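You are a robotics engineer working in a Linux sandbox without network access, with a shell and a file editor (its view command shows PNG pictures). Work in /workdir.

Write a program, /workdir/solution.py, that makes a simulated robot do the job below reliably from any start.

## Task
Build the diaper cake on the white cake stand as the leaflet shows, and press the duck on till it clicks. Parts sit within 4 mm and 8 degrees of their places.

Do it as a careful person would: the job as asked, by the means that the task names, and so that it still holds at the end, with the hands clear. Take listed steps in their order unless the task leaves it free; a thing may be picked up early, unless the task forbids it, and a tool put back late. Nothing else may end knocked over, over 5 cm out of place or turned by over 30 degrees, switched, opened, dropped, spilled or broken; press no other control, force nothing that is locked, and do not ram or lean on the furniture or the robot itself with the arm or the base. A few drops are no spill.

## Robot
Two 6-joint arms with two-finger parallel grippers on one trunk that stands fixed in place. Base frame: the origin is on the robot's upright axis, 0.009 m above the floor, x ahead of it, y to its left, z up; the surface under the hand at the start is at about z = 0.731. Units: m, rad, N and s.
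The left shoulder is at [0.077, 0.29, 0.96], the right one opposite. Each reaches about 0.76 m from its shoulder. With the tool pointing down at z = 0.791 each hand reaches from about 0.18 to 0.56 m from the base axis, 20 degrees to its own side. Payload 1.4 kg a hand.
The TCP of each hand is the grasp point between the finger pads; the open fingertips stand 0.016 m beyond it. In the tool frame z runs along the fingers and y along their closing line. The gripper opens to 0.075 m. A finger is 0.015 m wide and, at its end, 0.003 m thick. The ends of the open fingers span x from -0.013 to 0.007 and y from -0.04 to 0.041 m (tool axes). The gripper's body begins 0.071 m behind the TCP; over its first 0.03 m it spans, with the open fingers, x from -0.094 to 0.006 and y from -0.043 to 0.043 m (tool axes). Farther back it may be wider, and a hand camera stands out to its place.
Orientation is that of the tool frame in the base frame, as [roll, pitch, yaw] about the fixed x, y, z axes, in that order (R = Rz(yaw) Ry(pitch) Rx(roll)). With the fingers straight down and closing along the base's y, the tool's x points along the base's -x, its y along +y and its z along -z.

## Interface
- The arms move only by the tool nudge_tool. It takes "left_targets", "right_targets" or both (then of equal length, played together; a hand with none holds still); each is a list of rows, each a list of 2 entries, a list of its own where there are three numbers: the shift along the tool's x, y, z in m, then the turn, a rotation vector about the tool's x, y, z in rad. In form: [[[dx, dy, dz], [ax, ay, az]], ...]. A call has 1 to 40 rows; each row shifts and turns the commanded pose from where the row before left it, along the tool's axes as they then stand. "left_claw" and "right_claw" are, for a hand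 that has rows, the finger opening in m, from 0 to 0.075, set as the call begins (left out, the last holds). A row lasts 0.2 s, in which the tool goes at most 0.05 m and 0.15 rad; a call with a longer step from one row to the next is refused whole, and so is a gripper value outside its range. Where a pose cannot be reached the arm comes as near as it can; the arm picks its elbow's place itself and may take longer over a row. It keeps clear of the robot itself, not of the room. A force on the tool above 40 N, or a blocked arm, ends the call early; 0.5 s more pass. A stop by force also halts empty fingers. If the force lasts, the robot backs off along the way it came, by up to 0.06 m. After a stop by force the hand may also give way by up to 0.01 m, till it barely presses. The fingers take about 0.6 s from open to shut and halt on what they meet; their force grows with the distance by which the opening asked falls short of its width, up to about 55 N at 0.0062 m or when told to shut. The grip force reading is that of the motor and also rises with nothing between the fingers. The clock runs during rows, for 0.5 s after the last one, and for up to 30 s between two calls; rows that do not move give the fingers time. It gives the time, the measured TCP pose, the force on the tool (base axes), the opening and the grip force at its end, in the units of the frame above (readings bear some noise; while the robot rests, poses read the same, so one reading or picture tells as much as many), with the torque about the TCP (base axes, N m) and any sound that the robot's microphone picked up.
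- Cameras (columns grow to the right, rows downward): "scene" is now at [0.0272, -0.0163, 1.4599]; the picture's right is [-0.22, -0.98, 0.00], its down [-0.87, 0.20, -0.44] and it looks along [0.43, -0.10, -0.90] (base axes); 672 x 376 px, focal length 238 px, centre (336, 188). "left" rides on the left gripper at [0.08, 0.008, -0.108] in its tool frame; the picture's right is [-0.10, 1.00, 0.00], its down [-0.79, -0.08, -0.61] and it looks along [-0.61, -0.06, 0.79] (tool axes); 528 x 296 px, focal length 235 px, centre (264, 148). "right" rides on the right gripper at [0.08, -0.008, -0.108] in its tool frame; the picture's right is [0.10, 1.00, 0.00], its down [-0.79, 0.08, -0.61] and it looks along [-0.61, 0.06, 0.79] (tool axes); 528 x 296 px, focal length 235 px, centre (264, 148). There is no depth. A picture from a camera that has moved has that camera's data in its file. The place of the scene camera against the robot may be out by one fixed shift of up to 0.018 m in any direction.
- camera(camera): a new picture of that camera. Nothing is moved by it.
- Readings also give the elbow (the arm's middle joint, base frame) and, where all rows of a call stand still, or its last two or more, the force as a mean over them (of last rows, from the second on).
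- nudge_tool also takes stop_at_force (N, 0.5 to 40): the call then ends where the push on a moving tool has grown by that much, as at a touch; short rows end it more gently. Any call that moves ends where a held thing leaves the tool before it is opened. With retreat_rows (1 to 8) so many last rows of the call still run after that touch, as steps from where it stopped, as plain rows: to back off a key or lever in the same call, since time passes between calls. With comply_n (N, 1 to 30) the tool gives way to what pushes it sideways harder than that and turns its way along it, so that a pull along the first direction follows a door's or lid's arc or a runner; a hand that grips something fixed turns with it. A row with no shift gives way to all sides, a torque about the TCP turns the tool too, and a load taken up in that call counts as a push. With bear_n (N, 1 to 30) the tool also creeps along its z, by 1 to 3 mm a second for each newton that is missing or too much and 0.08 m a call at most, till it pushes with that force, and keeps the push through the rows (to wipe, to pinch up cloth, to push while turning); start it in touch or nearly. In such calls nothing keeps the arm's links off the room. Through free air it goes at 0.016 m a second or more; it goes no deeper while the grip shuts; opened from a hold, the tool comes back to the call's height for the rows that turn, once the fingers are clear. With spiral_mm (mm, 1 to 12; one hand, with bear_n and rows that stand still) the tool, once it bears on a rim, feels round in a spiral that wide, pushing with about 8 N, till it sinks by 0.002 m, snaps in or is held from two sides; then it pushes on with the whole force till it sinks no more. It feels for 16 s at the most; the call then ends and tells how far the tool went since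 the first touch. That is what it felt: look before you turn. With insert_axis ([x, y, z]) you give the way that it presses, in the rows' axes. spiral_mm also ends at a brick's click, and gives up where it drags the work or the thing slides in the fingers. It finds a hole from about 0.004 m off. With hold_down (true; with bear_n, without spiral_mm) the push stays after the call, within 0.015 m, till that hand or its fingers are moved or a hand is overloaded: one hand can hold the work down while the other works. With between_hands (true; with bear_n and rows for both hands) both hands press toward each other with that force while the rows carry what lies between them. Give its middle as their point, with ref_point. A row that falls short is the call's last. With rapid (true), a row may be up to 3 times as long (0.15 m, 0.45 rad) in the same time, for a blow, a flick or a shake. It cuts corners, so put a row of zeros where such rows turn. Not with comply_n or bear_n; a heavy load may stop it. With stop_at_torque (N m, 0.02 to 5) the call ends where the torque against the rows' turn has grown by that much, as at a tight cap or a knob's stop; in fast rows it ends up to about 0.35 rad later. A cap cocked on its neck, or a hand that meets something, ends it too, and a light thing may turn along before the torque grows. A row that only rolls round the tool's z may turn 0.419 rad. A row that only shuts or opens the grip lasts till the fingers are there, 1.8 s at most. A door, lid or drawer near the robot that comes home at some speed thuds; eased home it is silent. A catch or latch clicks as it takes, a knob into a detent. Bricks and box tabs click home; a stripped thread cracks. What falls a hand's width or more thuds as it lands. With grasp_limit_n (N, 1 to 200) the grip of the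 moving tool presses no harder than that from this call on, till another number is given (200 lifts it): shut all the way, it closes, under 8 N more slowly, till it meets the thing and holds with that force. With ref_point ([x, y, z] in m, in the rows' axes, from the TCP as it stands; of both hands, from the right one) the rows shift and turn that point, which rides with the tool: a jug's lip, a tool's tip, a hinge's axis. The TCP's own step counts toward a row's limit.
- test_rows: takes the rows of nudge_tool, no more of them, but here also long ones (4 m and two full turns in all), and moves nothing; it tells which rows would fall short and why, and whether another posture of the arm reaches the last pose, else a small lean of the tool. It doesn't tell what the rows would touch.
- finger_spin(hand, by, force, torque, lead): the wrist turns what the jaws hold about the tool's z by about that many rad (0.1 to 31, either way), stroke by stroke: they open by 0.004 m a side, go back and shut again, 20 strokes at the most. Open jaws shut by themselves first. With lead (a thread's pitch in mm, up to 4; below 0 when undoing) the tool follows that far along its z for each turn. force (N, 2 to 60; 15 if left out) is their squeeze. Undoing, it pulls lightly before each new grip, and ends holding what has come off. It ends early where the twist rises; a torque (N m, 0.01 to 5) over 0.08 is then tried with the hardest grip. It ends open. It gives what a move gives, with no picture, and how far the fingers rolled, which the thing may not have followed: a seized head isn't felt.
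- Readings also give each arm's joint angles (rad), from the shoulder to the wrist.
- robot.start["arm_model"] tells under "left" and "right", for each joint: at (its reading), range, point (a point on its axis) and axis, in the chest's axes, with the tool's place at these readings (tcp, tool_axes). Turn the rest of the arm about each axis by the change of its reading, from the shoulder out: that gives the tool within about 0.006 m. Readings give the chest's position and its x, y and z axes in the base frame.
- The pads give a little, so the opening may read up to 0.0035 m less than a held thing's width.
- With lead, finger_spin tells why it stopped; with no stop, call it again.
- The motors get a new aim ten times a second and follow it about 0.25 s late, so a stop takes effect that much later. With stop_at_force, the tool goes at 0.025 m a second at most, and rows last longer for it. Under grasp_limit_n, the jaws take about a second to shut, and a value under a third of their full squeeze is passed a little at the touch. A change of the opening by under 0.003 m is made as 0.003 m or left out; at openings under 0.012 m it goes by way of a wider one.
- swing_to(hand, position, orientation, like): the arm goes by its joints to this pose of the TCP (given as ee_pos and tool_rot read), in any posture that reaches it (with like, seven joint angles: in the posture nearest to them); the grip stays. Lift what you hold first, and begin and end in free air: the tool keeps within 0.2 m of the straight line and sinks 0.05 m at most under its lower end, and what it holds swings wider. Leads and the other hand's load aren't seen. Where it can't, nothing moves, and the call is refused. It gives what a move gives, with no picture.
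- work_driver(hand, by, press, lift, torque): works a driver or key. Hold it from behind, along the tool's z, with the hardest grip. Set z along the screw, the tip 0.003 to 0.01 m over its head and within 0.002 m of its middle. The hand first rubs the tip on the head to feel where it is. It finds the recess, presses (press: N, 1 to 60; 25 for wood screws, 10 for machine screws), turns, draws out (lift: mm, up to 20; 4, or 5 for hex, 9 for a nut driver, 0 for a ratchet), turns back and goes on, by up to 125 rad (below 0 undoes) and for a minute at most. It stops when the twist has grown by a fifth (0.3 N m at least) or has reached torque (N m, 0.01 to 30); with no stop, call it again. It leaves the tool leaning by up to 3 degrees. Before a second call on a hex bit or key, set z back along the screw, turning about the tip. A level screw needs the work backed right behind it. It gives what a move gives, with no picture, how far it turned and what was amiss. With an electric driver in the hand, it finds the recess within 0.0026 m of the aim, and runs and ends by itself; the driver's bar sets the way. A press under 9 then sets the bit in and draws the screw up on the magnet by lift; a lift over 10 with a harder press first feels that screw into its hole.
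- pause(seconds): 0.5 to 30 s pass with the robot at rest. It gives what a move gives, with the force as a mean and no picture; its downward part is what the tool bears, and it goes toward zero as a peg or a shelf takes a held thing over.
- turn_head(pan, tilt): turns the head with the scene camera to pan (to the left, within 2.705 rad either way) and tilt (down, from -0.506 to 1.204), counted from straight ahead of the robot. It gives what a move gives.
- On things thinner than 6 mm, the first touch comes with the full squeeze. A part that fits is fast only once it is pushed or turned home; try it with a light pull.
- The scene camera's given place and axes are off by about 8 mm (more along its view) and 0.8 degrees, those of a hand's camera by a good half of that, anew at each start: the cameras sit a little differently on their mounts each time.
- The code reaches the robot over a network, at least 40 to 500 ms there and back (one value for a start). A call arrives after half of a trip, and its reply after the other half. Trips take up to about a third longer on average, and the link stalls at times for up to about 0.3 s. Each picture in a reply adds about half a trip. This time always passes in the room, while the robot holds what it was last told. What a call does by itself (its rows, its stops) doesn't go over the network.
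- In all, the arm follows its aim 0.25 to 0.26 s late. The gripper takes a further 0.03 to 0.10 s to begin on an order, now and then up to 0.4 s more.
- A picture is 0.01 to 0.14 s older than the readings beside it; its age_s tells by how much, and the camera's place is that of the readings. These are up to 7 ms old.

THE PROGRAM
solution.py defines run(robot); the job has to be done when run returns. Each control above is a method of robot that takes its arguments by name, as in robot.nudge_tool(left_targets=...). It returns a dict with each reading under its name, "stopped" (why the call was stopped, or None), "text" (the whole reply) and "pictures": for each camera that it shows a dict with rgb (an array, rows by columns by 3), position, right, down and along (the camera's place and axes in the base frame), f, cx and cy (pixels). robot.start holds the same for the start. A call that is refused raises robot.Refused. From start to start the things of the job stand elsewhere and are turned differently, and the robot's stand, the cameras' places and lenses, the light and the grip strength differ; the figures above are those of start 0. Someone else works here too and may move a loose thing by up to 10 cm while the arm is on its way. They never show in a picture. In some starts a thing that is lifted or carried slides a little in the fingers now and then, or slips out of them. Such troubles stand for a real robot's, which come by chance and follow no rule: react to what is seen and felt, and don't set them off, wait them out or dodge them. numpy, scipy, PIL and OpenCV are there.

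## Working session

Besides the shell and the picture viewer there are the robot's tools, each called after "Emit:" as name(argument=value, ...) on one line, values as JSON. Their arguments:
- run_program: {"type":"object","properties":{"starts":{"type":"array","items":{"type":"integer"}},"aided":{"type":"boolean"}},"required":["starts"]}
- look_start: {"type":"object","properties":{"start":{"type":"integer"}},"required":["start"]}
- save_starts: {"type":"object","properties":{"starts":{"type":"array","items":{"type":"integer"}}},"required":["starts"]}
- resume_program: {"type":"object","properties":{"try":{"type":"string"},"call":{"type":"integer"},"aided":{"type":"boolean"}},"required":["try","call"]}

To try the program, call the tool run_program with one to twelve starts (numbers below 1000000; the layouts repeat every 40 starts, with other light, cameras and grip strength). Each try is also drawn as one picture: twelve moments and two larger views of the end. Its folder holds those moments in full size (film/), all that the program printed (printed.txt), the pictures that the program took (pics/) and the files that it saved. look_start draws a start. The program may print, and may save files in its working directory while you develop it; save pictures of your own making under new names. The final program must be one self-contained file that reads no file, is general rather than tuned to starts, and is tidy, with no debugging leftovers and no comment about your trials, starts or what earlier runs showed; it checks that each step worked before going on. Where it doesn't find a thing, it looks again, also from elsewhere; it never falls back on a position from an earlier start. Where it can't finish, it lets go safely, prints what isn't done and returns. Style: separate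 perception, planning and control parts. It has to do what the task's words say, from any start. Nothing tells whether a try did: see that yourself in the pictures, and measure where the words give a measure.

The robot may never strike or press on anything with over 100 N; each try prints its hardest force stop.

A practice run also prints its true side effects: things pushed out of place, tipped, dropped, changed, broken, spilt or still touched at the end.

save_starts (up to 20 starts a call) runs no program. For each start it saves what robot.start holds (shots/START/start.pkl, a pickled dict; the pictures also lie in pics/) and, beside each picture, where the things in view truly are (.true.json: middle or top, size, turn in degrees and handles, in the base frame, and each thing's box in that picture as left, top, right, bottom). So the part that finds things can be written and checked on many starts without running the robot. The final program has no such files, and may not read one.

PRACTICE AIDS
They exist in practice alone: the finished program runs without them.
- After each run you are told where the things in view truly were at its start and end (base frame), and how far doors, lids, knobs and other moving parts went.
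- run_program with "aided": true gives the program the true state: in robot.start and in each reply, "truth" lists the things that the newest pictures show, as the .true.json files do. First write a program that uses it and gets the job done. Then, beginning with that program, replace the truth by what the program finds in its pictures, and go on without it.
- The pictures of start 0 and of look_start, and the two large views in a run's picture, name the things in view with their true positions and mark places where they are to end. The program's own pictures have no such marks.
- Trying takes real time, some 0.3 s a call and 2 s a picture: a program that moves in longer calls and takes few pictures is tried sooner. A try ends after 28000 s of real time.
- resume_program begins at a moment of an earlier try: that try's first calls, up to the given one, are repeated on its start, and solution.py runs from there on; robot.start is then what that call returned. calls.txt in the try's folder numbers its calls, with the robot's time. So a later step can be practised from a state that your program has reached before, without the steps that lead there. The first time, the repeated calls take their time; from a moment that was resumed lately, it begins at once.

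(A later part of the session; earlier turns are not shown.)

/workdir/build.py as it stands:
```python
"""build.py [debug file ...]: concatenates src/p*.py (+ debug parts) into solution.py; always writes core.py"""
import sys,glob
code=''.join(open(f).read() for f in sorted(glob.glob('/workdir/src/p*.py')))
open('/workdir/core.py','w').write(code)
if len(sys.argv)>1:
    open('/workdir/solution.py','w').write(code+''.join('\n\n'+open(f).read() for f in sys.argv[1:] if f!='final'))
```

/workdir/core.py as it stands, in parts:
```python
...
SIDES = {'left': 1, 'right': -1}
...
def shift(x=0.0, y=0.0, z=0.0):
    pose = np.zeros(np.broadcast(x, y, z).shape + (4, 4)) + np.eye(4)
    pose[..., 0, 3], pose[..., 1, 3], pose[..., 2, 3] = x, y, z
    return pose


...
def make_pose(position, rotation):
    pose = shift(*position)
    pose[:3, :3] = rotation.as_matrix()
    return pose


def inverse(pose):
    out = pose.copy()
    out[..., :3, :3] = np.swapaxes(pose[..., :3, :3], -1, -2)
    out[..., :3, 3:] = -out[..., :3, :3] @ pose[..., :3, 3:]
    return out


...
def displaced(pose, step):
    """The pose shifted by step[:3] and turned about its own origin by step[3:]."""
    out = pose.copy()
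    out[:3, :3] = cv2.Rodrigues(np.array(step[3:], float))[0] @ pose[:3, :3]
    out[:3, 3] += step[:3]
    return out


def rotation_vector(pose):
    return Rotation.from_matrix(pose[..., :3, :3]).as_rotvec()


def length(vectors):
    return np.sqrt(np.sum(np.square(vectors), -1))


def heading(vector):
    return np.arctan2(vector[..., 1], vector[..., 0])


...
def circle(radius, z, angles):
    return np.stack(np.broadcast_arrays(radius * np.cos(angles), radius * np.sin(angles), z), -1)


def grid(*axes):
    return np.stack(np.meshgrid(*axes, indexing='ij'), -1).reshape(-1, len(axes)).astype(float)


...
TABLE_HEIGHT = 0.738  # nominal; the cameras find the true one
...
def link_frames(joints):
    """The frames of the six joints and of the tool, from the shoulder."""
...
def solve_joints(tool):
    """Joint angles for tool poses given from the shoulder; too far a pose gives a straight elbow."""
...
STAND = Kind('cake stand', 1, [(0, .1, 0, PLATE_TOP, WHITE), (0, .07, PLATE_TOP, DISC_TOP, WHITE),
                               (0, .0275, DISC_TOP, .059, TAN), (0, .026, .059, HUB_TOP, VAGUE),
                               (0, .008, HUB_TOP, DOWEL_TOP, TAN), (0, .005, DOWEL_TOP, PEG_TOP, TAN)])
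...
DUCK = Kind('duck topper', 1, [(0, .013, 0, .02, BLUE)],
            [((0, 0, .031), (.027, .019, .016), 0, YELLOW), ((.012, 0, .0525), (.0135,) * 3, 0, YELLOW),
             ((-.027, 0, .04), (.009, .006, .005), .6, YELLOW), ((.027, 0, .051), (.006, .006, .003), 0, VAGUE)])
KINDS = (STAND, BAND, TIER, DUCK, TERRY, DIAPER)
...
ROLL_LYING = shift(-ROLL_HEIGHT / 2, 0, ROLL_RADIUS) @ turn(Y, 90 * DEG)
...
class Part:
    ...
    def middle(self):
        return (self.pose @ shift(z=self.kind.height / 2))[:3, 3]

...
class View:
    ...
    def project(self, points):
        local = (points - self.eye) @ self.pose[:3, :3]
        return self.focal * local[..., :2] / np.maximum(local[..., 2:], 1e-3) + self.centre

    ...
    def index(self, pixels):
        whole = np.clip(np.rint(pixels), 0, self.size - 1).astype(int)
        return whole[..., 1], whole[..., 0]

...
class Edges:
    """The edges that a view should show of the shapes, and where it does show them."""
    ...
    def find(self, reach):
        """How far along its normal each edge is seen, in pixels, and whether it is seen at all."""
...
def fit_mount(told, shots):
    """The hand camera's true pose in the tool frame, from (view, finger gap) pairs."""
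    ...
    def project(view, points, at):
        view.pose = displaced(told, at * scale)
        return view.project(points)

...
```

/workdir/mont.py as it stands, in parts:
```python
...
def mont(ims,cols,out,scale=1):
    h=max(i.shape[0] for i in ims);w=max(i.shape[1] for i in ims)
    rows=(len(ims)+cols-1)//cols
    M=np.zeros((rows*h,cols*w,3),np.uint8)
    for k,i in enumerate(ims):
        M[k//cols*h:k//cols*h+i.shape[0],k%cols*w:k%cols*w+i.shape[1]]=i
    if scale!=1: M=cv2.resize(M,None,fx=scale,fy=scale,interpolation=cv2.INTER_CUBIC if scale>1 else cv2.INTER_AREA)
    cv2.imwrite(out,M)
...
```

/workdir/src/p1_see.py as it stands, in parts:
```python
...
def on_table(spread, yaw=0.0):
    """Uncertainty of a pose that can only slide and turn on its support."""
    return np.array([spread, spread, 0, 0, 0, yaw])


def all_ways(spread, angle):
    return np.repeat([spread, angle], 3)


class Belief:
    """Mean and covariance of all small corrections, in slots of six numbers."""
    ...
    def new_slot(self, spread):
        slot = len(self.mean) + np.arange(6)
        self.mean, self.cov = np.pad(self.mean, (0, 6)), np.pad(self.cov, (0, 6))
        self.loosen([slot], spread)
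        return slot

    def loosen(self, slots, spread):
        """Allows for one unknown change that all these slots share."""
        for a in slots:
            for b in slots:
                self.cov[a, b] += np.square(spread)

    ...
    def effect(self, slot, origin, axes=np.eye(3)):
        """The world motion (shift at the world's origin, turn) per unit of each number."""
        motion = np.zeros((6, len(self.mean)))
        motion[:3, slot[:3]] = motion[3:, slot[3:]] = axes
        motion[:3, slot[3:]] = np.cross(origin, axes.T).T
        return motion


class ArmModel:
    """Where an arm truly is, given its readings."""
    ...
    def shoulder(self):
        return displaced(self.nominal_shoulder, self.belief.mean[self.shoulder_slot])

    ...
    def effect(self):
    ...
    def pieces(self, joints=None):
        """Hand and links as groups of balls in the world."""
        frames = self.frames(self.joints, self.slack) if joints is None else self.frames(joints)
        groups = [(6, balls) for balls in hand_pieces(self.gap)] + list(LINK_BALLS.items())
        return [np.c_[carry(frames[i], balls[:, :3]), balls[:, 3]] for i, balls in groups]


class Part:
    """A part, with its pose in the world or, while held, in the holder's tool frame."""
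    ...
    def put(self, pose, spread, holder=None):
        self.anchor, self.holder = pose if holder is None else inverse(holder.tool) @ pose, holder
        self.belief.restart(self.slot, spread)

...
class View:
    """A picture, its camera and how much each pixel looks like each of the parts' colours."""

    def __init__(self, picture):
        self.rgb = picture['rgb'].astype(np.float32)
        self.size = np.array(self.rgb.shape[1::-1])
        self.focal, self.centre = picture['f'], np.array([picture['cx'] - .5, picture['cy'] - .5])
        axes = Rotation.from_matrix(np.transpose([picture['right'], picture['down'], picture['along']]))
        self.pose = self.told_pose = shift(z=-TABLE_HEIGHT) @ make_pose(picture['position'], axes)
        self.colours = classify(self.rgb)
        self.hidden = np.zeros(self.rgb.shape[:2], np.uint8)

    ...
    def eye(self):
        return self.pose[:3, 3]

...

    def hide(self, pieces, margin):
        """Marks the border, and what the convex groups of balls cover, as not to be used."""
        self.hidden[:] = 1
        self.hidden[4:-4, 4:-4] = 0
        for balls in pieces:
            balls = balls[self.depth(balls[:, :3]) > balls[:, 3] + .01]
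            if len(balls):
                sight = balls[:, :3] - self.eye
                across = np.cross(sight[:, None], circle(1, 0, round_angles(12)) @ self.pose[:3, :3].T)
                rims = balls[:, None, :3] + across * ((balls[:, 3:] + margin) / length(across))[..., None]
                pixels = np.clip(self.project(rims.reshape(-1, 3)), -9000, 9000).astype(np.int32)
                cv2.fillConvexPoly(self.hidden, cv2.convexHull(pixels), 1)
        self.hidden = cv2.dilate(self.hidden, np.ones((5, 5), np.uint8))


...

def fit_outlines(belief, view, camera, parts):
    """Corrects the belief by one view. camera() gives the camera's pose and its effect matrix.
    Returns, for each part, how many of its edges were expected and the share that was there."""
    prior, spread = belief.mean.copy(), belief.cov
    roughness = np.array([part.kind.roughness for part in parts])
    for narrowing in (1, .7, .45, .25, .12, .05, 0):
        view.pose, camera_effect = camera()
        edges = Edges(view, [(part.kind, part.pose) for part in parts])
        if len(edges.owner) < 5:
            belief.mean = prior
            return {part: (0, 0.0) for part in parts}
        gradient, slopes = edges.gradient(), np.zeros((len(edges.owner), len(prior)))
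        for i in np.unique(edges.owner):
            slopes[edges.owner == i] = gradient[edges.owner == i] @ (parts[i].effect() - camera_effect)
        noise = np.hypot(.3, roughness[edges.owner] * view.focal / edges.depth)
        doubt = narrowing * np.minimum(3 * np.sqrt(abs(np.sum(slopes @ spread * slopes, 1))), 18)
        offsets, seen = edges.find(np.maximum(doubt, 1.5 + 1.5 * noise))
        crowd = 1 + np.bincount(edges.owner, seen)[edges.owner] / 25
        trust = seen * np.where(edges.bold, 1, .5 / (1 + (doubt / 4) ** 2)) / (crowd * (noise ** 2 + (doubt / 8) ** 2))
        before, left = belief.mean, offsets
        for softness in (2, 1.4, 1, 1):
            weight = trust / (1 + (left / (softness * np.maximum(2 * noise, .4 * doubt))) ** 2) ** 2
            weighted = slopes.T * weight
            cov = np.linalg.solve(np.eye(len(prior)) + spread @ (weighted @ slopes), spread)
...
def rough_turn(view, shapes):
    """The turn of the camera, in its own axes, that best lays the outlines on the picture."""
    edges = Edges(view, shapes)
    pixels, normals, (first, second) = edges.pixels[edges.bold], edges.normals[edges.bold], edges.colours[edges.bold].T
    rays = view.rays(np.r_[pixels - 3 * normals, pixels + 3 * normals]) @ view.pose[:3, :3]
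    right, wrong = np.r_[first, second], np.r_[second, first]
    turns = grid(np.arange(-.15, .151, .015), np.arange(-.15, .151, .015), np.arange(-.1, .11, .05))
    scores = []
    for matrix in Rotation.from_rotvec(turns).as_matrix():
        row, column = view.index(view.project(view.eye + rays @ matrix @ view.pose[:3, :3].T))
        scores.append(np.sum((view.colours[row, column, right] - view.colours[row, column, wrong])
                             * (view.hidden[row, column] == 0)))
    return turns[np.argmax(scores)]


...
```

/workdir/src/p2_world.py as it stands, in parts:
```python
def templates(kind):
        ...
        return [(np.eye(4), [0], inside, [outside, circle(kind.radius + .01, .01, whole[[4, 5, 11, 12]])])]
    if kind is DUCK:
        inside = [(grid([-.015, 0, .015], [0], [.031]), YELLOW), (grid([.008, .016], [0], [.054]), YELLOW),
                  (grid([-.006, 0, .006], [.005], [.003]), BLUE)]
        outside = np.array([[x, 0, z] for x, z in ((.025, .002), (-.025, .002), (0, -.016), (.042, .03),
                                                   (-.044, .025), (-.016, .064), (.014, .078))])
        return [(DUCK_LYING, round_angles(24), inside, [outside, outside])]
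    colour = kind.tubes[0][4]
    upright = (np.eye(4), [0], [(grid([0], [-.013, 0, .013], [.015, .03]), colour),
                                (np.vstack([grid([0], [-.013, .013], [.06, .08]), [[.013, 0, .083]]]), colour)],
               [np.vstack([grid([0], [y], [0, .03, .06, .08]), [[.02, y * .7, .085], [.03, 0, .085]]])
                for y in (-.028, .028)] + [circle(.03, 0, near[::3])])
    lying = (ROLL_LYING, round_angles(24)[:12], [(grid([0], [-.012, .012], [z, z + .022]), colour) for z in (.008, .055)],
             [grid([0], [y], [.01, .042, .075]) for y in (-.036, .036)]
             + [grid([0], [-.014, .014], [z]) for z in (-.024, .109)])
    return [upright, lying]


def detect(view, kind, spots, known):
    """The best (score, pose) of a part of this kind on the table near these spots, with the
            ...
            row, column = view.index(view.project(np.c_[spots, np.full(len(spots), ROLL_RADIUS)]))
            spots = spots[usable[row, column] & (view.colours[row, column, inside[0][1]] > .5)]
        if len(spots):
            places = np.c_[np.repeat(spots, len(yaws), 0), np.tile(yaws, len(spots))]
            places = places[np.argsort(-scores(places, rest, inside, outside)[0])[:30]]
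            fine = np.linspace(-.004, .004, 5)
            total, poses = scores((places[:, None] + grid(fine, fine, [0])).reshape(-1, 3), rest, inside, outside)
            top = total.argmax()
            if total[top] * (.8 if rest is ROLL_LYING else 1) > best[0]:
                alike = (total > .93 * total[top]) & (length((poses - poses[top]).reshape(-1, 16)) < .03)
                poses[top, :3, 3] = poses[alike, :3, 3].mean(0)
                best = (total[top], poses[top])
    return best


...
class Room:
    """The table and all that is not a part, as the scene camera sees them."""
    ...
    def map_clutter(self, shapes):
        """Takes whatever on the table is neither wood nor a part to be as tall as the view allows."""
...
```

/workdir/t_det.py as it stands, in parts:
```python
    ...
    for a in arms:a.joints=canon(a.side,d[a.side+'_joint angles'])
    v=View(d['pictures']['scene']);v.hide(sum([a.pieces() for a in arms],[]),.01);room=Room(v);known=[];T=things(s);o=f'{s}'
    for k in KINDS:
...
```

```bash
cd /workdir && python - <<'EOF'
p='src/p2_world.py';s=open(p).read()
s=s.replace('''    upright = (np.eye(4), [0], [(grid([0], [-.013, 0, .013], [.015, .03]), colour),
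''','''    upright = (np.eye(4), [0], [(np.vstack([circle(.018, z, near[1::2]) for z in (.01, .022)]), colour),
''').replace("grid([0], [-.013, .013], [.06, .08]), [[.013","grid([0], [-.013, .013], [.066, .08]), [[.013")
s=s.replace("(.8 if rest is ROLL_LYING else 1)","(.65 if rest is ROLL_LYING else 1)")
s+='''

class World:
    """What is known about the arms and the parts, and the looking that keeps it up to date."""

    def __init__(self, robot):
        self.robot, self.belief = robot, Belief()
        self.arms = {side: ArmModel(self.belief, side) for side in SIDES}
        self.head_slot = self.belief.new_slot(all_ways(.012, .012))
        self.belief.loosen([self.head_slot] + [arm.shoulder_slot for arm in self.arms.values()], [0, 0, .007, 0, 0, 0])
        self.parts, self.room, self.told_mounts = [], None, {}
        self.read(robot.start)
        for side, arm in self.arms.items():
            tool = arm.nominal_shoulder @ link_frames(arm.joints)[6]
            arm.mount = self.told_mounts[side] = inverse(tool) @ View(robot.start['pictures'][side]).pose

    def read(self, reply):
        for side, arm in self.arms.items():
            tool = make_pose(reply[side + '_ee_pos'], Rotation.from_euler('xyz', reply[side + '_tool_rot']))
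            arm.joints = solve_joints(inverse(arm.nominal_shoulder) @ shift(z=-TABLE_HEIGHT) @ tool)
            arm.gap = reply[side + '_finger_gap']

    def of(self, kind):
        return [part for part in self.parts if part.kind is kind]

    def shapes(self, without=()):
        return [(part.kind, part.pose) for part in self.parts if part not in without]

    def camera(self, view):
        """The true pose of the view's camera, and how the belief moves it."""
        if view.name in self.arms:
            arm = self.arms[view.name]
            return arm.tool @ arm.mount, arm.effect()
        pose = displaced(view.told_pose, self.belief.mean[self.head_slot])
        return pose, self.belief.effect(self.head_slot, pose[:3, 3])

    def picture(self, name):
        view = View(self.robot.camera(camera=name)['pictures'][name], name)
        if name in self.arms:
            arm = self.arms[name]
            arm.joints = solve_joints(inverse(arm.nominal_shoulder) @ view.told_pose @ inverse(self.told_mounts[name]))
        view.pose = self.camera(view)[0]
        view.hide([piece + [0, 0, 0, .0005 if arm.side == name else .002 if arm.calibrated else .012]
                   for arm in self.arms.values() for piece in arm.pieces()[:3 if arm.side == name else None]])
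        return view

    def fit(self, view, limit=18):
        return fit_outlines(self.belief, view, lambda: self.camera(view), self.parts, limit)

    def survey(self):
        view = self.picture('scene')
        self.room = Room(view)
        for kind in KINDS:
            for _ in range(kind.count):
                score, pose = detect(view, kind, self.room.spots, self.shapes())
                if score > .45:
                    self.parts.append(Part(self.belief, kind))
                    self.parts[-1].put(pose, on_table(.03, .3 * (kind is DUCK)))
                    self.parts[-1].score = score
        self.fit(view, 3)
        self.room.map_clutter(self.shapes())

    def look(self, name):
        view = self.picture(name)
        if name in self.arms and not self.arms[name].calibrated:
            turning, cov = self.arms[name].effect()[3:], self.belief.cov
            gain = cov @ turning.T @ np.linalg.inv(turning @ cov @ turning.T + np.eye(3) * .01 ** 2)
            self.belief.mean += gain @ view.pose[:3, :3] @ rough_turn(view, self.shapes()) * -1
            self.arms[name].calibrated = True
        return view, self.fit(view)
'''
open(p,'w').write(s)
p='src/p1_see.py';s=open(p).read()
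s=s.replace("def __init__(self, picture):\n        self.rgb =","def __init__(self, picture, name=None):\n        self.name, self.rgb = name,")
s=s.replace("def hide(self, pieces, margin)","def hide(self, pieces)").replace("((balls[:, 3:] + margin) / length(across))","(balls[:, 3:] / length(across))")
s=s.replace("camera, parts):","camera, parts, limit):").replace(", 1))), 18)",", 1))), limit)")
s=s.replace("rays @ matrix @ view.pose","rays @ matrix @ view.pose")
open(p,'w').write(s)
p='src/p2_world.py';s=open(p).read();s=s.replace(" * -1\n","\n");open(p,'w').write(s)
EOF
cat > dbg.py <<'EOF'
import pickle, time, traceback
np.set_printoptions(precision=4, suppress=True, linewidth=200)
class Recorder:
    def __init__(self, robot):
        self.r = robot; self.start = robot.start; self.Refused = robot.Refused; self.log = []
    def __getattr__(self, name):
        def call(**kw):
            out = getattr(self.r, name)(**kw)
            self.log.append((name, kw, out))
            return out
        return call
    def save(self):
        pickle.dump((self.start, self.log), open('log.pkl', 'wb'))
EOF
cat > e1.py <<'EOF'
class Raw:
    def __init__(s, robot, world, side):
        s.r, s.w, s.m, s.side = robot, world, world.arms[side], side
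        s.q = s.m.joints.copy()
    def go(s, q, claw=None, hold=1, **kw):
        n = 1
        while True:
            T = link_frames(np.linspace(s.q, q, n + 1))[:, 6]; D = inverse(T[:-1]) @ T[1:]; w = rotation_vector(D)
            if length(D[:, :3, 3]).max() < .048 and length(w).max() < .145: break
            n += 1
        a = {s.side + '_targets': np.stack([D[:, :3, 3], w], 1).tolist() + [[[0, 0, 0], [0, 0, 0]]] * hold}
        if claw is not None: a[s.side + '_claw'] = claw
        r = s.r.nudge_tool(**a, **kw); s.w.read(r); r['q'] = np.array(q)
        s.m.slack = np.clip(s.m.slack + (q - s.q) / .01, -1, 1); s.q = np.array(q, float); r['slack'] = s.m.slack
        return r
def run(robot):
    robot = Recorder(robot)
    try:
        w = World(robot); A = {h: Raw(robot, w, h) for h in SIDES}
        for h, a in A.items():
            a.go(np.array([a.q[0], .1, 1.6, 1.3, 0, 0]), claw=0., hold=4); robot.camera(camera=h)
            a.go(a.q, claw=.075, hold=4); robot.camera(camera=h)
            a.go(np.array([.9 * SIDES[h], -.4, 2.0, 1.1, 0, 0]))
        w.survey()
        for h, a in A.items():
            sw = heading(w.of(STAND)[0].pose[:3, 3] - a.m.shoulder[:3, 3]); S = SIDES[h]
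            for q in ([sw + S * .25, .1, 1.55, 1.45, 0, 0], [sw + S * .7, .45, 1.25, 1.45, 0, S * 1.1], [sw - S * .1, .2, 1.6, 1.3, 0, -S * .7]):
                a.go(np.array(q)); robot.camera(camera=h)
            if h == 'left': a.go(np.array([.9 * S, -.4, 2.0, 1.1, 0, 0]))
        a.go(np.array([0, .7, 1.2, .5, .2, .2]))
        for st, n in ((.002, 16), (-.002, 20), (.006, 8), (-.006, 8)):
            for i in range(n): a.go(a.q + st * np.array([1, 1, -1, 1, 1, 1]), hold=0)
    except Exception: traceback.print_exc()
    robot.save()
EOF
sed -i 's/v.hide(sum(\[a.pieces() for a in arms\],\[\]),.01)/v.hide([p+[0,0,0,.01] for a in arms for p in a.pieces()])/' t_det.py; python build.py dbg.py e1.py; python - <<'EOF'
from core import *
np.set_printoptions(precision=3,suppress=True)
for q in ([-.6+.25, .1, 1.55, 1.45, 0, 0], [-.6 + .7, .45, 1.25, 1.45, 0,  1.1], [-.7, .2, 1.6, 1.3, 0, - .7],[.9 , -.4, 2.0, 1.1, 0, 0],[0, .7, 1.2, .5, .2, .2]):
    T=shift(.06,.3,.222)@link_frames(np.array(q))[6];print(T[:3,3],T[:3,:3]@[-.61,0,.79])
import pickle;d=pickle.load(open('shots/0/start.pkl','rb'));print({k:v for k,v in d['pictures']['left'].items() if k!='rgb'},d['left_ee_pos'],d['left_tool_rot'])
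EOF
```

```text
[0.306 0.21  0.283] [ 0.603 -0.22  -0.764]
[0.418 0.375 0.248] [ 0.323 -0.514 -0.792]
[0.272 0.084 0.242] [ 0.635 -0.021 -0.77 ]
[0.201 0.478 0.282] [ 0.553  0.696 -0.454]
[0.631 0.276 0.196] [ 0.948 -0.276 -0.149]
{'position': array([0.228, 0.136, 1.07 ]), 'right': array([ 0.104,  0.995, -0.012]), 'down': array([ 0.786, -0.075,  0.614]), 'along': array([ 0.61 , -0.073, -0.789]), 'f': 234.6, 'cx': 264.0, 'cy': 148.0, 'age_s': 0.032} [0.307, 0.1274, 0.9614] [-3.129, 0.002, 3.137]
```

```bash
cd /workdir && python - <<'EOF'
p='src/p2_world.py';s=open(p).read()
a=s.index("        if name in self.arms:\n            arm = self.arms[name]\n            arm.joints");b=s.index("        view.pose = self.camera(view)[0]")
s=s[:a]+s[b:]
s=s.replace("self.parts, self.room, self.told_mounts = [], None, {}","self.parts, self.room = [], None").replace("arm.mount = self.told_mounts[side] =","arm.mount =")
open(p,'w').write(s)
EOF
python build.py dbg.py e1.py
```

```text
(no output)
```

Emit:
run_program(starts=[33,16,14,35], aided=true)

```text
start 33: the program ran to its end; ended at 100 s after 77 calls; force stops 0; side effects: none; picture: runs/010_start33/film.png
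truly, at the start (base frame, m): cake stand middle [0.434, -0.039, 0.837], turned -94.0 degrees; ribbon band middle [0.513, 0.178, 0.755], turned -73.0 degrees; cake tier middle [0.614, -0.202, 0.754], turned 0.0 degrees; diaper roll middle [0.337, 0.405, 0.775], turned -146.0 degrees; diaper roll middle [0.367, 0.114, 0.775], turned -160.0 degrees; diaper roll middle [0.273, -0.175, 0.775], turned -24.0 degrees; diaper roll middle [0.268, -0.007, 0.775], turned -114.0 degrees; diaper roll middle [0.3, 0.208, 0.775], turned -179.0 degrees; diaper roll middle [0.334, 0.302, 0.775], turned 12.0 degrees; diaper roll middle [0.428, 0.344, 0.775], turned 5.0 degrees; terry roll middle [0.249, -0.344, 0.775], turned 172.0 degrees; terry roll middle [0.292, -0.27, 0.775], turned 180.0 degrees; terry roll middle [0.577, -0.379, 0.775], turned 171.0 degrees; terry roll middle [0.447, -0.225, 0.775], turned 37.0 degrees; duck topper middle [0.372, -0.478, 0.749], turned 62.0 degrees
truly, at the end (base frame, m): cake stand middle [0.434, -0.039, 0.837], turned -94.0 degrees; ribbon band middle [0.513, 0.178, 0.755], turned -73.0 degrees; cake tier middle [0.614, -0.202, 0.754], turned 0.0 degrees; diaper roll middle [0.337, 0.405, 0.775], turned -146.0 degrees; diaper roll middle [0.367, 0.114, 0.775], turned -160.0 degrees; diaper roll middle [0.273, -0.175, 0.775], turned -24.0 degrees; diaper roll middle [0.268, -0.007, 0.775], turned -114.0 degrees; diaper roll middle [0.3, 0.208, 0.775], turned -179.0 degrees; diaper roll middle [0.334, 0.302, 0.775], turned 12.0 degrees; diaper roll middle [0.428, 0.344, 0.775], turned 5.0 degrees; terry roll middle [0.249, -0.344, 0.775], turned 172.0 degrees; terry roll middle [0.292, -0.27, 0.775], turned 180.0 degrees; terry roll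 middle [0.577, -0.379, 0.775], turned 171.0 degrees; terry roll middle [0.447, -0.225, 0.775], turned 37.0 degrees; duck topper middle [0.372, -0.478, 0.749], turned 62.0 degrees; wide purple spool middle [0.349, 0.588, 0.767], turned -1.0 degrees

start 16: the program ran to its end; ended at 107 s after 77 calls; force stops 0; side effects: none; picture: runs/010_start16/film.png
truly, at the start (base frame, m): cake stand middle [0.527, 0.068, 0.847], turned -58.0 degrees; ribbon band middle [0.447, 0.28, 0.765], turned -153.0 degrees; cake tier middle [0.702, -0.064, 0.764], turned 63.0 degrees; diaper roll middle [0.421, -0.136, 0.784], turned 63.0 degrees; diaper roll middle [0.233, 0.251, 0.784], turned -156.0 degrees; diaper roll middle [0.403, -0.05, 0.784], turned 159.0 degrees; diaper roll middle [0.272, 0.086, 0.784], turned -148.0 degrees; diaper roll middle [0.216, 0.336, 0.784], turned 139.0 degrees; diaper roll middle [0.293, 0.356, 0.784], turned -21.0 degrees; diaper roll middle [0.309, 0.456, 0.784], turned 86.0 degrees; terry roll middle [0.354, 0.132, 0.784], turned 9.0 degrees; terry roll middle [0.535, -0.199, 0.784], turned -61.0 degrees; terry roll middle [0.622, -0.337, 0.784], turned -16.0 degrees; terry roll middle [0.564, -0.274, 0.784], turned -27.0 degrees; duck topper middle [0.706, -0.305, 0.758], turned 0.0 degrees
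truly, at the end (base frame, m): cake stand middle [0.527, 0.068, 0.847], turned -58.0 degrees; ribbon band middle [0.447, 0.28, 0.765], turned -153.0 degrees; cake tier middle [0.702, -0.064, 0.764], turned 63.0 degrees; diaper roll middle [0.421, -0.136, 0.784], turned 63.0 degrees; diaper roll middle [0.233, 0.251, 0.784], turned -156.0 degrees; diaper roll middle [0.403, -0.05, 0.784], turned 159.0 degrees; diaper roll middle [0.272, 0.086, 0.784], turned -148.0 degrees; diaper roll middle [0.216, 0.336, 0.784], turned 139.0 degrees; diaper roll middle [0.293, 0.356, 0.784], turned -21.0 degrees; diaper roll middle [0.309, 0.456, 0.784], turned 86.0 degrees; terry roll middle [0.354, 0.132, 0.784], turned 9.0 degrees; terry roll middle [0.535, -0.199, 0.784], turned -61.0 degrees; terry roll middle [0.622, -0.337, 0.784], turned -16.0 degrees; terry roll middle [0.564, -0.274, 0.784], turned -27.0 degrees; duck topper middle [0.706, -0.305, 0.758], turned 0.0 degrees; narrow yellow spool middle [0.142, 0.639, 0.776], turned 34.0 degrees

start 14: the program ran to its end; ended at 82 s after 77 calls; force stops 0; side effects: none; picture: runs/010_start14/film.png
truly, at the start (base frame, m): cake stand middle [0.473, 0.15, 0.84], turned -77.0 degrees; ribbon band middle [0.508, 0.467, 0.758], turned -72.0 degrees; cake tier middle [0.719, 0.056, 0.757], turned -46.0 degrees; diaper roll middle [0.501, 0.339, 0.778], turned -77.0 degrees; diaper roll middle [0.29, 0.405, 0.778], turned -151.0 degrees; diaper roll middle [0.299, 0.332, 0.778], turned 175.0 degrees; diaper roll middle [0.358, 0.272, 0.778], turned 132.0 degrees; diaper roll middle [0.397, 0.361, 0.778], turned 51.0 degrees; diaper roll middle [0.354, 0.452, 0.778], turned -109.0 degrees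; diaper roll middle [0.237, 0.569, 0.778], turned -148.0 degrees; terry roll middle [0.334, 0.04, 0.778], turned -150.0 degrees; terry roll middle [0.658, -0.18, 0.778], turned 59.0 degrees; terry roll middle [0.622, -0.314, 0.778], turned -146.0 degrees; terry roll middle [0.533, 0.011, 0.778], turned -5.0 degrees; duck topper middle [0.47, -0.23, 0.752], turned 93.0 degrees
truly, at the end (base frame, m): cake stand middle [0.473, 0.15, 0.84], turned -77.0 degrees; ribbon band middle [0.508, 0.467, 0.758], turned -72.0 degrees; cake tier middle [0.719, 0.056, 0.757], turned -46.0 degrees; diaper roll middle [0.501, 0.339, 0.778], turned -77.0 degrees; diaper roll middle [0.29, 0.405, 0.778], turned -151.0 degrees; diaper roll middle [0.299, 0.332, 0.778], turned 175.0 degrees; diaper roll middle [0.358, 0.272, 0.778], turned 132.0 degrees; diaper roll middle [0.397, 0.361, 0.778], turned 51.0 degrees; diaper roll middle [0.354, 0.452, 0.778], turned -109.0 degrees; diaper roll middle [0.237, 0.569, 0.778], turned -148.0 degrees; terry roll middle [0.334, 0.04, 0.778], turned -150.0 degrees; terry roll middle [0.658, -0.18, 0.778], turned 59.0 degrees; terry roll middle [0.622, -0.314, 0.778], turned -146.0 degrees; terry roll middle [0.533, 0.011, 0.778], turned -5.0 degrees; duck topper middle [0.47, -0.23, 0.752], turned 93.0 degrees; wide purple spool middle [0.236, 0.75, 0.77], turned 13.0 degrees

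start 35: the program ran to its end; ended at 79 s after 77 calls; force stops 0; side effects: none; picture: runs/010_start35/film.png
truly, at the start (base frame, m): cake stand middle [0.488, -0.065, 0.845], turned -93.0 degrees; ribbon band middle [0.525, 0.175, 0.763], turned -93.0 degrees; cake tier middle [0.425, -0.284, 0.762], turned -176.0 degrees; diaper roll middle [0.378, 0.169, 0.782], turned -72.0 degrees; diaper roll middle [0.374, 0.255, 0.782], turned -135.0 degrees; diaper roll middle [0.599, 0.385, 0.782], turned 122.0 degrees; diaper roll middle [0.282, 0.121, 0.782], turned -104.0 degrees; diaper roll middle [0.375, 0.329, 0.782], turned -17.0 degrees; diaper roll middle [0.513, 0.398, 0.782], turned -113.0 degrees; diaper roll middle [0.484, 0.326, 0.782], turned -175.0 degrees; terry roll middle [0.311, 0.034, 0.782], turned 171.0 degrees; terry roll middle [0.303, -0.046, 0.782], turned 55.0 degrees; terry roll middle [0.453, -0.472, 0.782], turned -157.0 degrees; terry roll middle [0.378, -0.392, 0.782], turned 74.0 degrees; duck topper middle [0.667, -0.257, 0.756], turned -149.0 degrees; wide purple spool middle [0.389, 0.627, 0.774], turned -2.0 degrees
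truly, at the end (base frame, m): cake stand middle [0.488, -0.065, 0.845], turned -93.0 degrees; ribbon band middle [0.525, 0.175, 0.763], turned -93.0 degrees; cake tier middle [0.425, -0.284, 0.762], turned -176.0 degrees; diaper roll middle [0.378, 0.169, 0.782], turned -72.0 degrees; diaper roll middle [0.374, 0.255, 0.782], turned -135.0 degrees; diaper roll middle [0.599, 0.385, 0.782], turned 122.0 degrees; diaper roll middle [0.282, 0.121, 0.782], turned -104.0 degrees; diaper roll middle [0.375, 0.329, 0.782], turned -17.0 degrees; diaper roll middle [0.513, 0.398, 0.782], turned -113.0 degrees; diaper roll middle [0.484, 0.326, 0.782], turned -175.0 degrees; terry roll middle [0.311, 0.034, 0.782], turned 171.0 degrees; terry roll middle [0.303, -0.046, 0.782], turned 55.0 degrees; terry roll middle [0.453, -0.472, 0.782], turned -157.0 degrees; terry roll middle [0.378, -0.392, 0.782], turned 74.0 degrees; duck topper middle [0.667, -0.257, 0.756], turned -149.0 degrees; wide purple spool middle [0.389, 0.627, 0.774], turned -2.0 degrees
```

```bash
cd /workdir && cat > tools.py <<'EOF'
from core import *
import pickle,time,sys,mont
np.set_printoptions(precision=2,suppress=True,linewidth=200)
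def draw(v,shapes,k=2,flip=None):
    im=v.rgb[...,::-1].copy();im[v.hidden>0]*=[1,.8,1]
    im=cv2.resize(im.astype(np.uint8),None,fx=k,fy=k,interpolation=cv2.INTER_CUBIC);E=Edges(v,shapes)
    if len(E.owner):
      t,ok=E.find(np.full(len(E.owner),2.5))
      for u,g,b in zip(E.pixels,ok&(abs(t)<1.3),E.bold): cv2.circle(im,tuple(np.round((u+.5)*k-.5).astype(int)),1,((0,200,0) if b else (255,150,0)) if g else (0,0,255),-1)
    return im if v.name=='scene' else im[::-1,::-1].copy()
def truth_of(log,T=None):
    T={} if T is None else T
    for n,kw,o in log:
        for t in o.get('truth') or []: T[t['name'],tuple(t['centre'])]=t
    return list(T.values())
def compare(w,T):
    A=[];B=[]
    for p in w.parts:
        c=np.array([t['centre'][:2] for t in T if t['name']==p.kind.name]);A.append(p.middle[:2]);B.append(c[length(c-A[-1]).argmin()])
    A,B=np.array(A)@[1,1j],np.array(B)@[1,1j];k=np.array([p.kind is not DUCK for p in w.parts])&(abs(A-B)<.06)
    a,b=A-A[k].mean(),B-B[k].mean();r=np.vdot(a[k],b[k])/np.vdot(a[k],a[k]);return abs(a*r-b)*1e3,abs(r)
class Replay:
    def __init__(s,f): s.start,s.log=pickle.load(open(f,'rb'))
    def camera(s,camera): return s.cur
EOF
cat > t_cal.py <<'EOF'
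from tools import *
ims=[]
for s in (33,16,14,35):
    R=Replay(f'runs/010_start{s}/log.pkl');w=World(R);T=truth_of(R.log);shots={h:[] for h in SIDES}
    for n,kw,o in R.log:
        if n=='nudge_tool':
            w.read(o);h='left' if 'left_targets' in kw else 'right';w.arms[h].slack=o['slack'];continue
        R.cur=o;c=kw['camera'];t0=time.time()
        if c=='scene':
            w.survey();print(s,np.array([p.score for p in w.parts]),*compare(w,T));v=w.room.view
            im=draw(v,w.shapes(),1.57)
            for u in v.project(w.room.floor[w.room.field[...,0]<0]): cv2.circle(im,tuple((u*1.57).astype(int)),1,(255,0,0),-1)
            if s in (33,16):ims.append(im)
        elif not w.parts:
            shots[c].append((View(o['pictures'][c]),w.arms[c].gap))
            if len(shots[c])==2: w.arms[c].mount=fit_mount(w.arms[c].mount,shots[c])
        else:
            v,sup=w.look(c);e,sc=compare(w,T);print(' ',c[0],' '.join(f'{b:.2f}'[1:] if a>15 else ' - ' for a,b in sup.values()),np.median(e).round(2),round(sc,4),round(time.time()-t0,1))
            if s in (33,16) and len(ims)%4 and (c=='right' or len(ims)%4<3):ims.append(draw(v,w.shapes()))
    print(e)
mont.mont(ims,2,'v/a.png',.9)
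for s in (33,16):
    R=Replay(f'runs/010_start{s}/log.pkl');w=World(R);L=[]
    for n,kw,o in R.log[-53:]: w.read(o);L.append(np.r_[o['q'],w.arms['right'].joints])
    L=np.array(L)*1e3
    for j in range(6): print(j,' '.join(f'{x:.0f}' for x in L[:,j]-L[:,6+j]))
EOF
python t_cal.py
```

```text
33 [0.95 0.98 0.99 0.79 1.   1.   0.99 0.98 0.98 0.98 0.98 0.97 0.97 0.95 0.93] [0.54 1.8  2.8  4.08 0.96 0.77 0.91 0.81 0.29 0.83 0.49 0.44 0.95 0.29 0.57] 0.9895191238750407
  l .86 .97 .00 .89  -   -  .89 .95  -  .98 .00 .00 .90 .00 .98 0.77 0.9929 0.3
  l .95 .99 .00  -   -   -   -   -   -  .00 .00 .00  -  .97 .59 0.79 0.9929 0.1
  l .94 .96  -  .89 .29 .88 .96 .96 .96 .98 .00 .00 .95 .00 .00 0.74 0.9929 0.1
  r .92 .00 .00  -  .93 .89  -   -  .00 .98 .00 .00 .00 .00 .97 0.61 0.9936 0.3
  r .82  -  .00  -  .89 .92 .94 .95  -   -  .56  -  .98  -  .88 0.43 0.9941 0.1
  r .96 .00  -   -  .93 .90 .91  -   -  .00 .98 .98 .00 .00 .00 0.48 0.9942 0.1
[0.54 1.35 1.6  4.13 0.41 0.61 0.48 0.42 0.62 0.81 0.37 0.21 0.1  0.33 0.38]
16 [0.96 0.8  0.92 0.84 0.99 0.97 0.9  0.98 0.98 0.97 0.97 0.97 0.95 0.9 ] [0.12 1.41 3.69 3.94 0.34 0.34 0.38 1.77 1.75 0.37 1.27 0.77 1.31 1.32] 0.9856295275480254
  l .79 .95 .00 .00 .90 .92 .60 .00 .93 .00 .00  -  .98  -  0.75 0.993 0.3
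  l .80 .94 .00  -   -  .93  -   -   -  .95  -  .94 .49 .00 0.74 0.9947 0.1
  l .94 .00  -  .78 .93 .00 .76 .00 .96 .00 .95 .00 .00 .00 0.66 0.9957 0.1
  r .00 .94 .00 .70  -  .95 .91 .00 .98 .00 .00 .00 .00  -  0.64 0.9958 0.3
  r .00  -  .00 .59 .94  -  .91  -  .97 .75  -  .86 .93 .86 0.57 0.9957 0.1
  r .99 .84 .99  -   -  .00 .53  -   -  .00 .98 .95 .00  -  0.55 0.9956 0.1
[0.41 1.82 0.9  0.95 0.27 0.53 0.76 0.28 0.37 0.68 0.17 0.81 0.51 0.58]
14 [0.92 0.65 0.99 0.78 0.99 0.99 0.92 0.64 0.98 0.98 0.95 0.93 0.86 0.9  0.82] [1.36 1.15 1.08 2.25 1.   0.68 0.82 0.92 1.52 0.83 0.57 1.5  0.74 1.16 0.8 ] 0.9923954642687441
  l .88 .87 .00 .88  -   -  .97 .95 .00  -   -  .00  -  .00 .98 0.9 0.9932 0.3
  l .89 .96 .92  -   -   -  .80  -  .97 .00  -  .98 .98 .00 .00 0.62 0.9943 0.1
  l .98 .81 .00 .64 .95  -  .97 .95 .98 .95  -  .96 .98 .98 .98 0.59 0.9944 0.1
  r .90  -  .00 .51 .95 .93 .89 .95 .00 .97 .92  -  .97 .96 .76 0.61 0.9944 0.3
  r .97  -  .00 .78 .95 .95  -  .92  -   -   -   -   -   -   -  0.61 0.9942 0.1
  r .96 .83 .00 .57  -  .93 .93 .93 .95 .00  -   -  .00 .97 .95 0.63 0.9943 0.1
[0.7  0.99 0.72 1.84 0.73 0.19 0.47 0.21 0.89 0.32 0.69 0.61 0.2  0.63 0.16]
35 [0.95 0.95 0.99 0.97 0.96 0.95 0.83 0.92 0.99 0.98 0.97 0.95 0.94 0.79 0.89] [0.29 1.51 1.29 3.34 0.9  0.45 0.97 1.04 2.44 1.01 0.47 1.09 1.39 0.21 1.66] 0.9858511738678021
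  l .91 .98 .94  -  .91 .94 .96 .93 .85 .00 .00 .98 .00 .00 .00 1.12 0.9913 0.3
  l .93 .99  -   -   -  .94  -   -  .98 .00 .00 .00 .73 .98 .00 0.95 0.9919 0.1
  l .92 .93 .00  -  .95 .99 .93 .98 .77 .00 .00 .00 .00 .00 .00 0.71 0.9931 0.1
  r .94 .91 .95  -  .87 .87 .87 .95 .95 .00 .97 .00 .95 .00 .00 0.55 0.9939 0.3
  r .90  -  .98  -  .88 .71 .87 .96  -   -   -   -  .34  -   -  0.57 0.9938 0.1
  r .97 .90 .97  -  .00 .92 .92 .88 .96 .85  -  .00 .97 .95  -  0.53 0.9942 0.1
[0.31 1.39 0.63 2.26 0.67 0.41 0.41 0.53 1.28 0.69 0.14 0.51 0.41 0.47 0.98]
0 -2 -1 0 1 2 4 4 5 5 6 6 7 4 4 4 6 5 3 1 3 -1 -2 -1 -3 -5 -5 -5 -5 -6 -6 -6 -6 -6 -6 -6 -6 -7 -1 2 6 5 6 7 5 5 -1 -1 -3 -3 -4 -6 -4 -5
1 24 22 23 16 19 18 20 22 10 11 14 16 11 13 16 18 20 18 16 10 10 6 7 5 3 2 -1 -3 -5 -7 -8 -10 -12 -15 -15 -18 -20 -13 -8 -3 4 8 16 16 21 14 9 1 -2 -10 -14 -17 -23
2 -25 -23 -22 -16 -19 -19 -20 -24 -1 -4 -7 -11 -6 -7 -11 -13 -14 -12 -10 -4 -5 1 0 1 3 3 6 9 10 11 12 4 7 11 10 12 14 5 -0 -4 -13 -12 -20 -13 -18 -9 -3 7 6 15 10 7 11
3 -9 -3 -1 1 3 4 4 8 -3 0 1 6 5 6 8 10 11 9 7 3 5 0 -2 -3 -5 -1 -5 -7 -8 -9 -11 -0 -3 -7 -6 -8 -10 -4 2 -0 8 6 14 7 11 5 1 -6 -5 -14 -8 -7 -11
4 7 9 10 6 8 9 8 10 11 12 13 14 5 5 6 8 8 6 4 4 1 -1 -2 -4 -6 -4 -5 -6 -8 -9 -9 -8 -9 -9 -9 -10 -11 -5 0 6 6 8 10 7 11 3 1 -4 -5 -8 -10 -3 -4
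5 -6 -3 -2 -1 1 3 4 6 2 3 3 5 3 4 4 6 6 4 2 1 -1 -3 -4 -6 -8 -4 -6 -6 -8 -9 -9 -5 -6 -6 -5 -6 -7 -2 4 9 7 5 7 3 9 2 -2 -7 -2 -6 -4 -7 -7
0 -2 -1 -0 2 3 3 3 2 4 3 4 5 3 2 5 4 2 1 0 -1 -3 -5 -5 -5 -4 -6 -5 -6 -5 -4 -4 -6 -5 -6 -6 -8 -7 -3 1 3 5 3 3 4 5 -1 -2 -6 -5 -4 -4 -7 -6
1 19 17 20 22 16 13 17 17 10 11 13 16 19 15 12 14 13 11 8 7 5 3 2 -0 -2 -4 -7 -8 -11 -10 -13 -14 -16 -17 -18 -19 -20 -13 -8 -4 0 7 8 16 20 11 5 -1 -4 -12 -17 -19 -24
2 -13 -13 -20 -22 -14 -10 -16 -14 -2 -4 -4 -6 -12 -7 -3 -6 -6 -2 1 1 3 5 8 9 9 12 16 16 20 10 9 10 11 11 8 8 7 -1 -6 -9 -5 -8 -3 -11 -15 -6 -1 5 5 11 13 4 13
3 -16 -10 -4 -2 -2 -1 4 3 -3 -2 -1 0 6 -0 -6 -4 -4 -8 -10 -10 -13 -13 -15 -8 -7 -10 -13 -14 -18 -7 -8 -9 -11 -12 -3 -5 -5 3 5 7 1 2 -4 6 8 0 -4 -10 -7 -9 -12 -2 -11
4 7 7 10 12 6 5 7 7 6 7 8 9 7 5 8 9 5 3 1 -1 -4 -6 -7 -3 -4 -6 -6 -6 -6 -1 -3 -5 -5 -6 -6 -8 -9 -4 3 4 11 9 7 10 12 5 1 -3 -4 -0 -2 -7 -9
5 -7 -6 -3 -1 1 1 3 4 4 4 6 7 4 3 7 8 4 2 -0 -1 -5 -6 -7 -6 -6 -8 -8 -8 -8 -6 -7 -9 -9 -10 -3 -5 -5 -1 6 4 9 6 3 7 6 -1 -6 -10 -7 -6 -8 -4 -6
```

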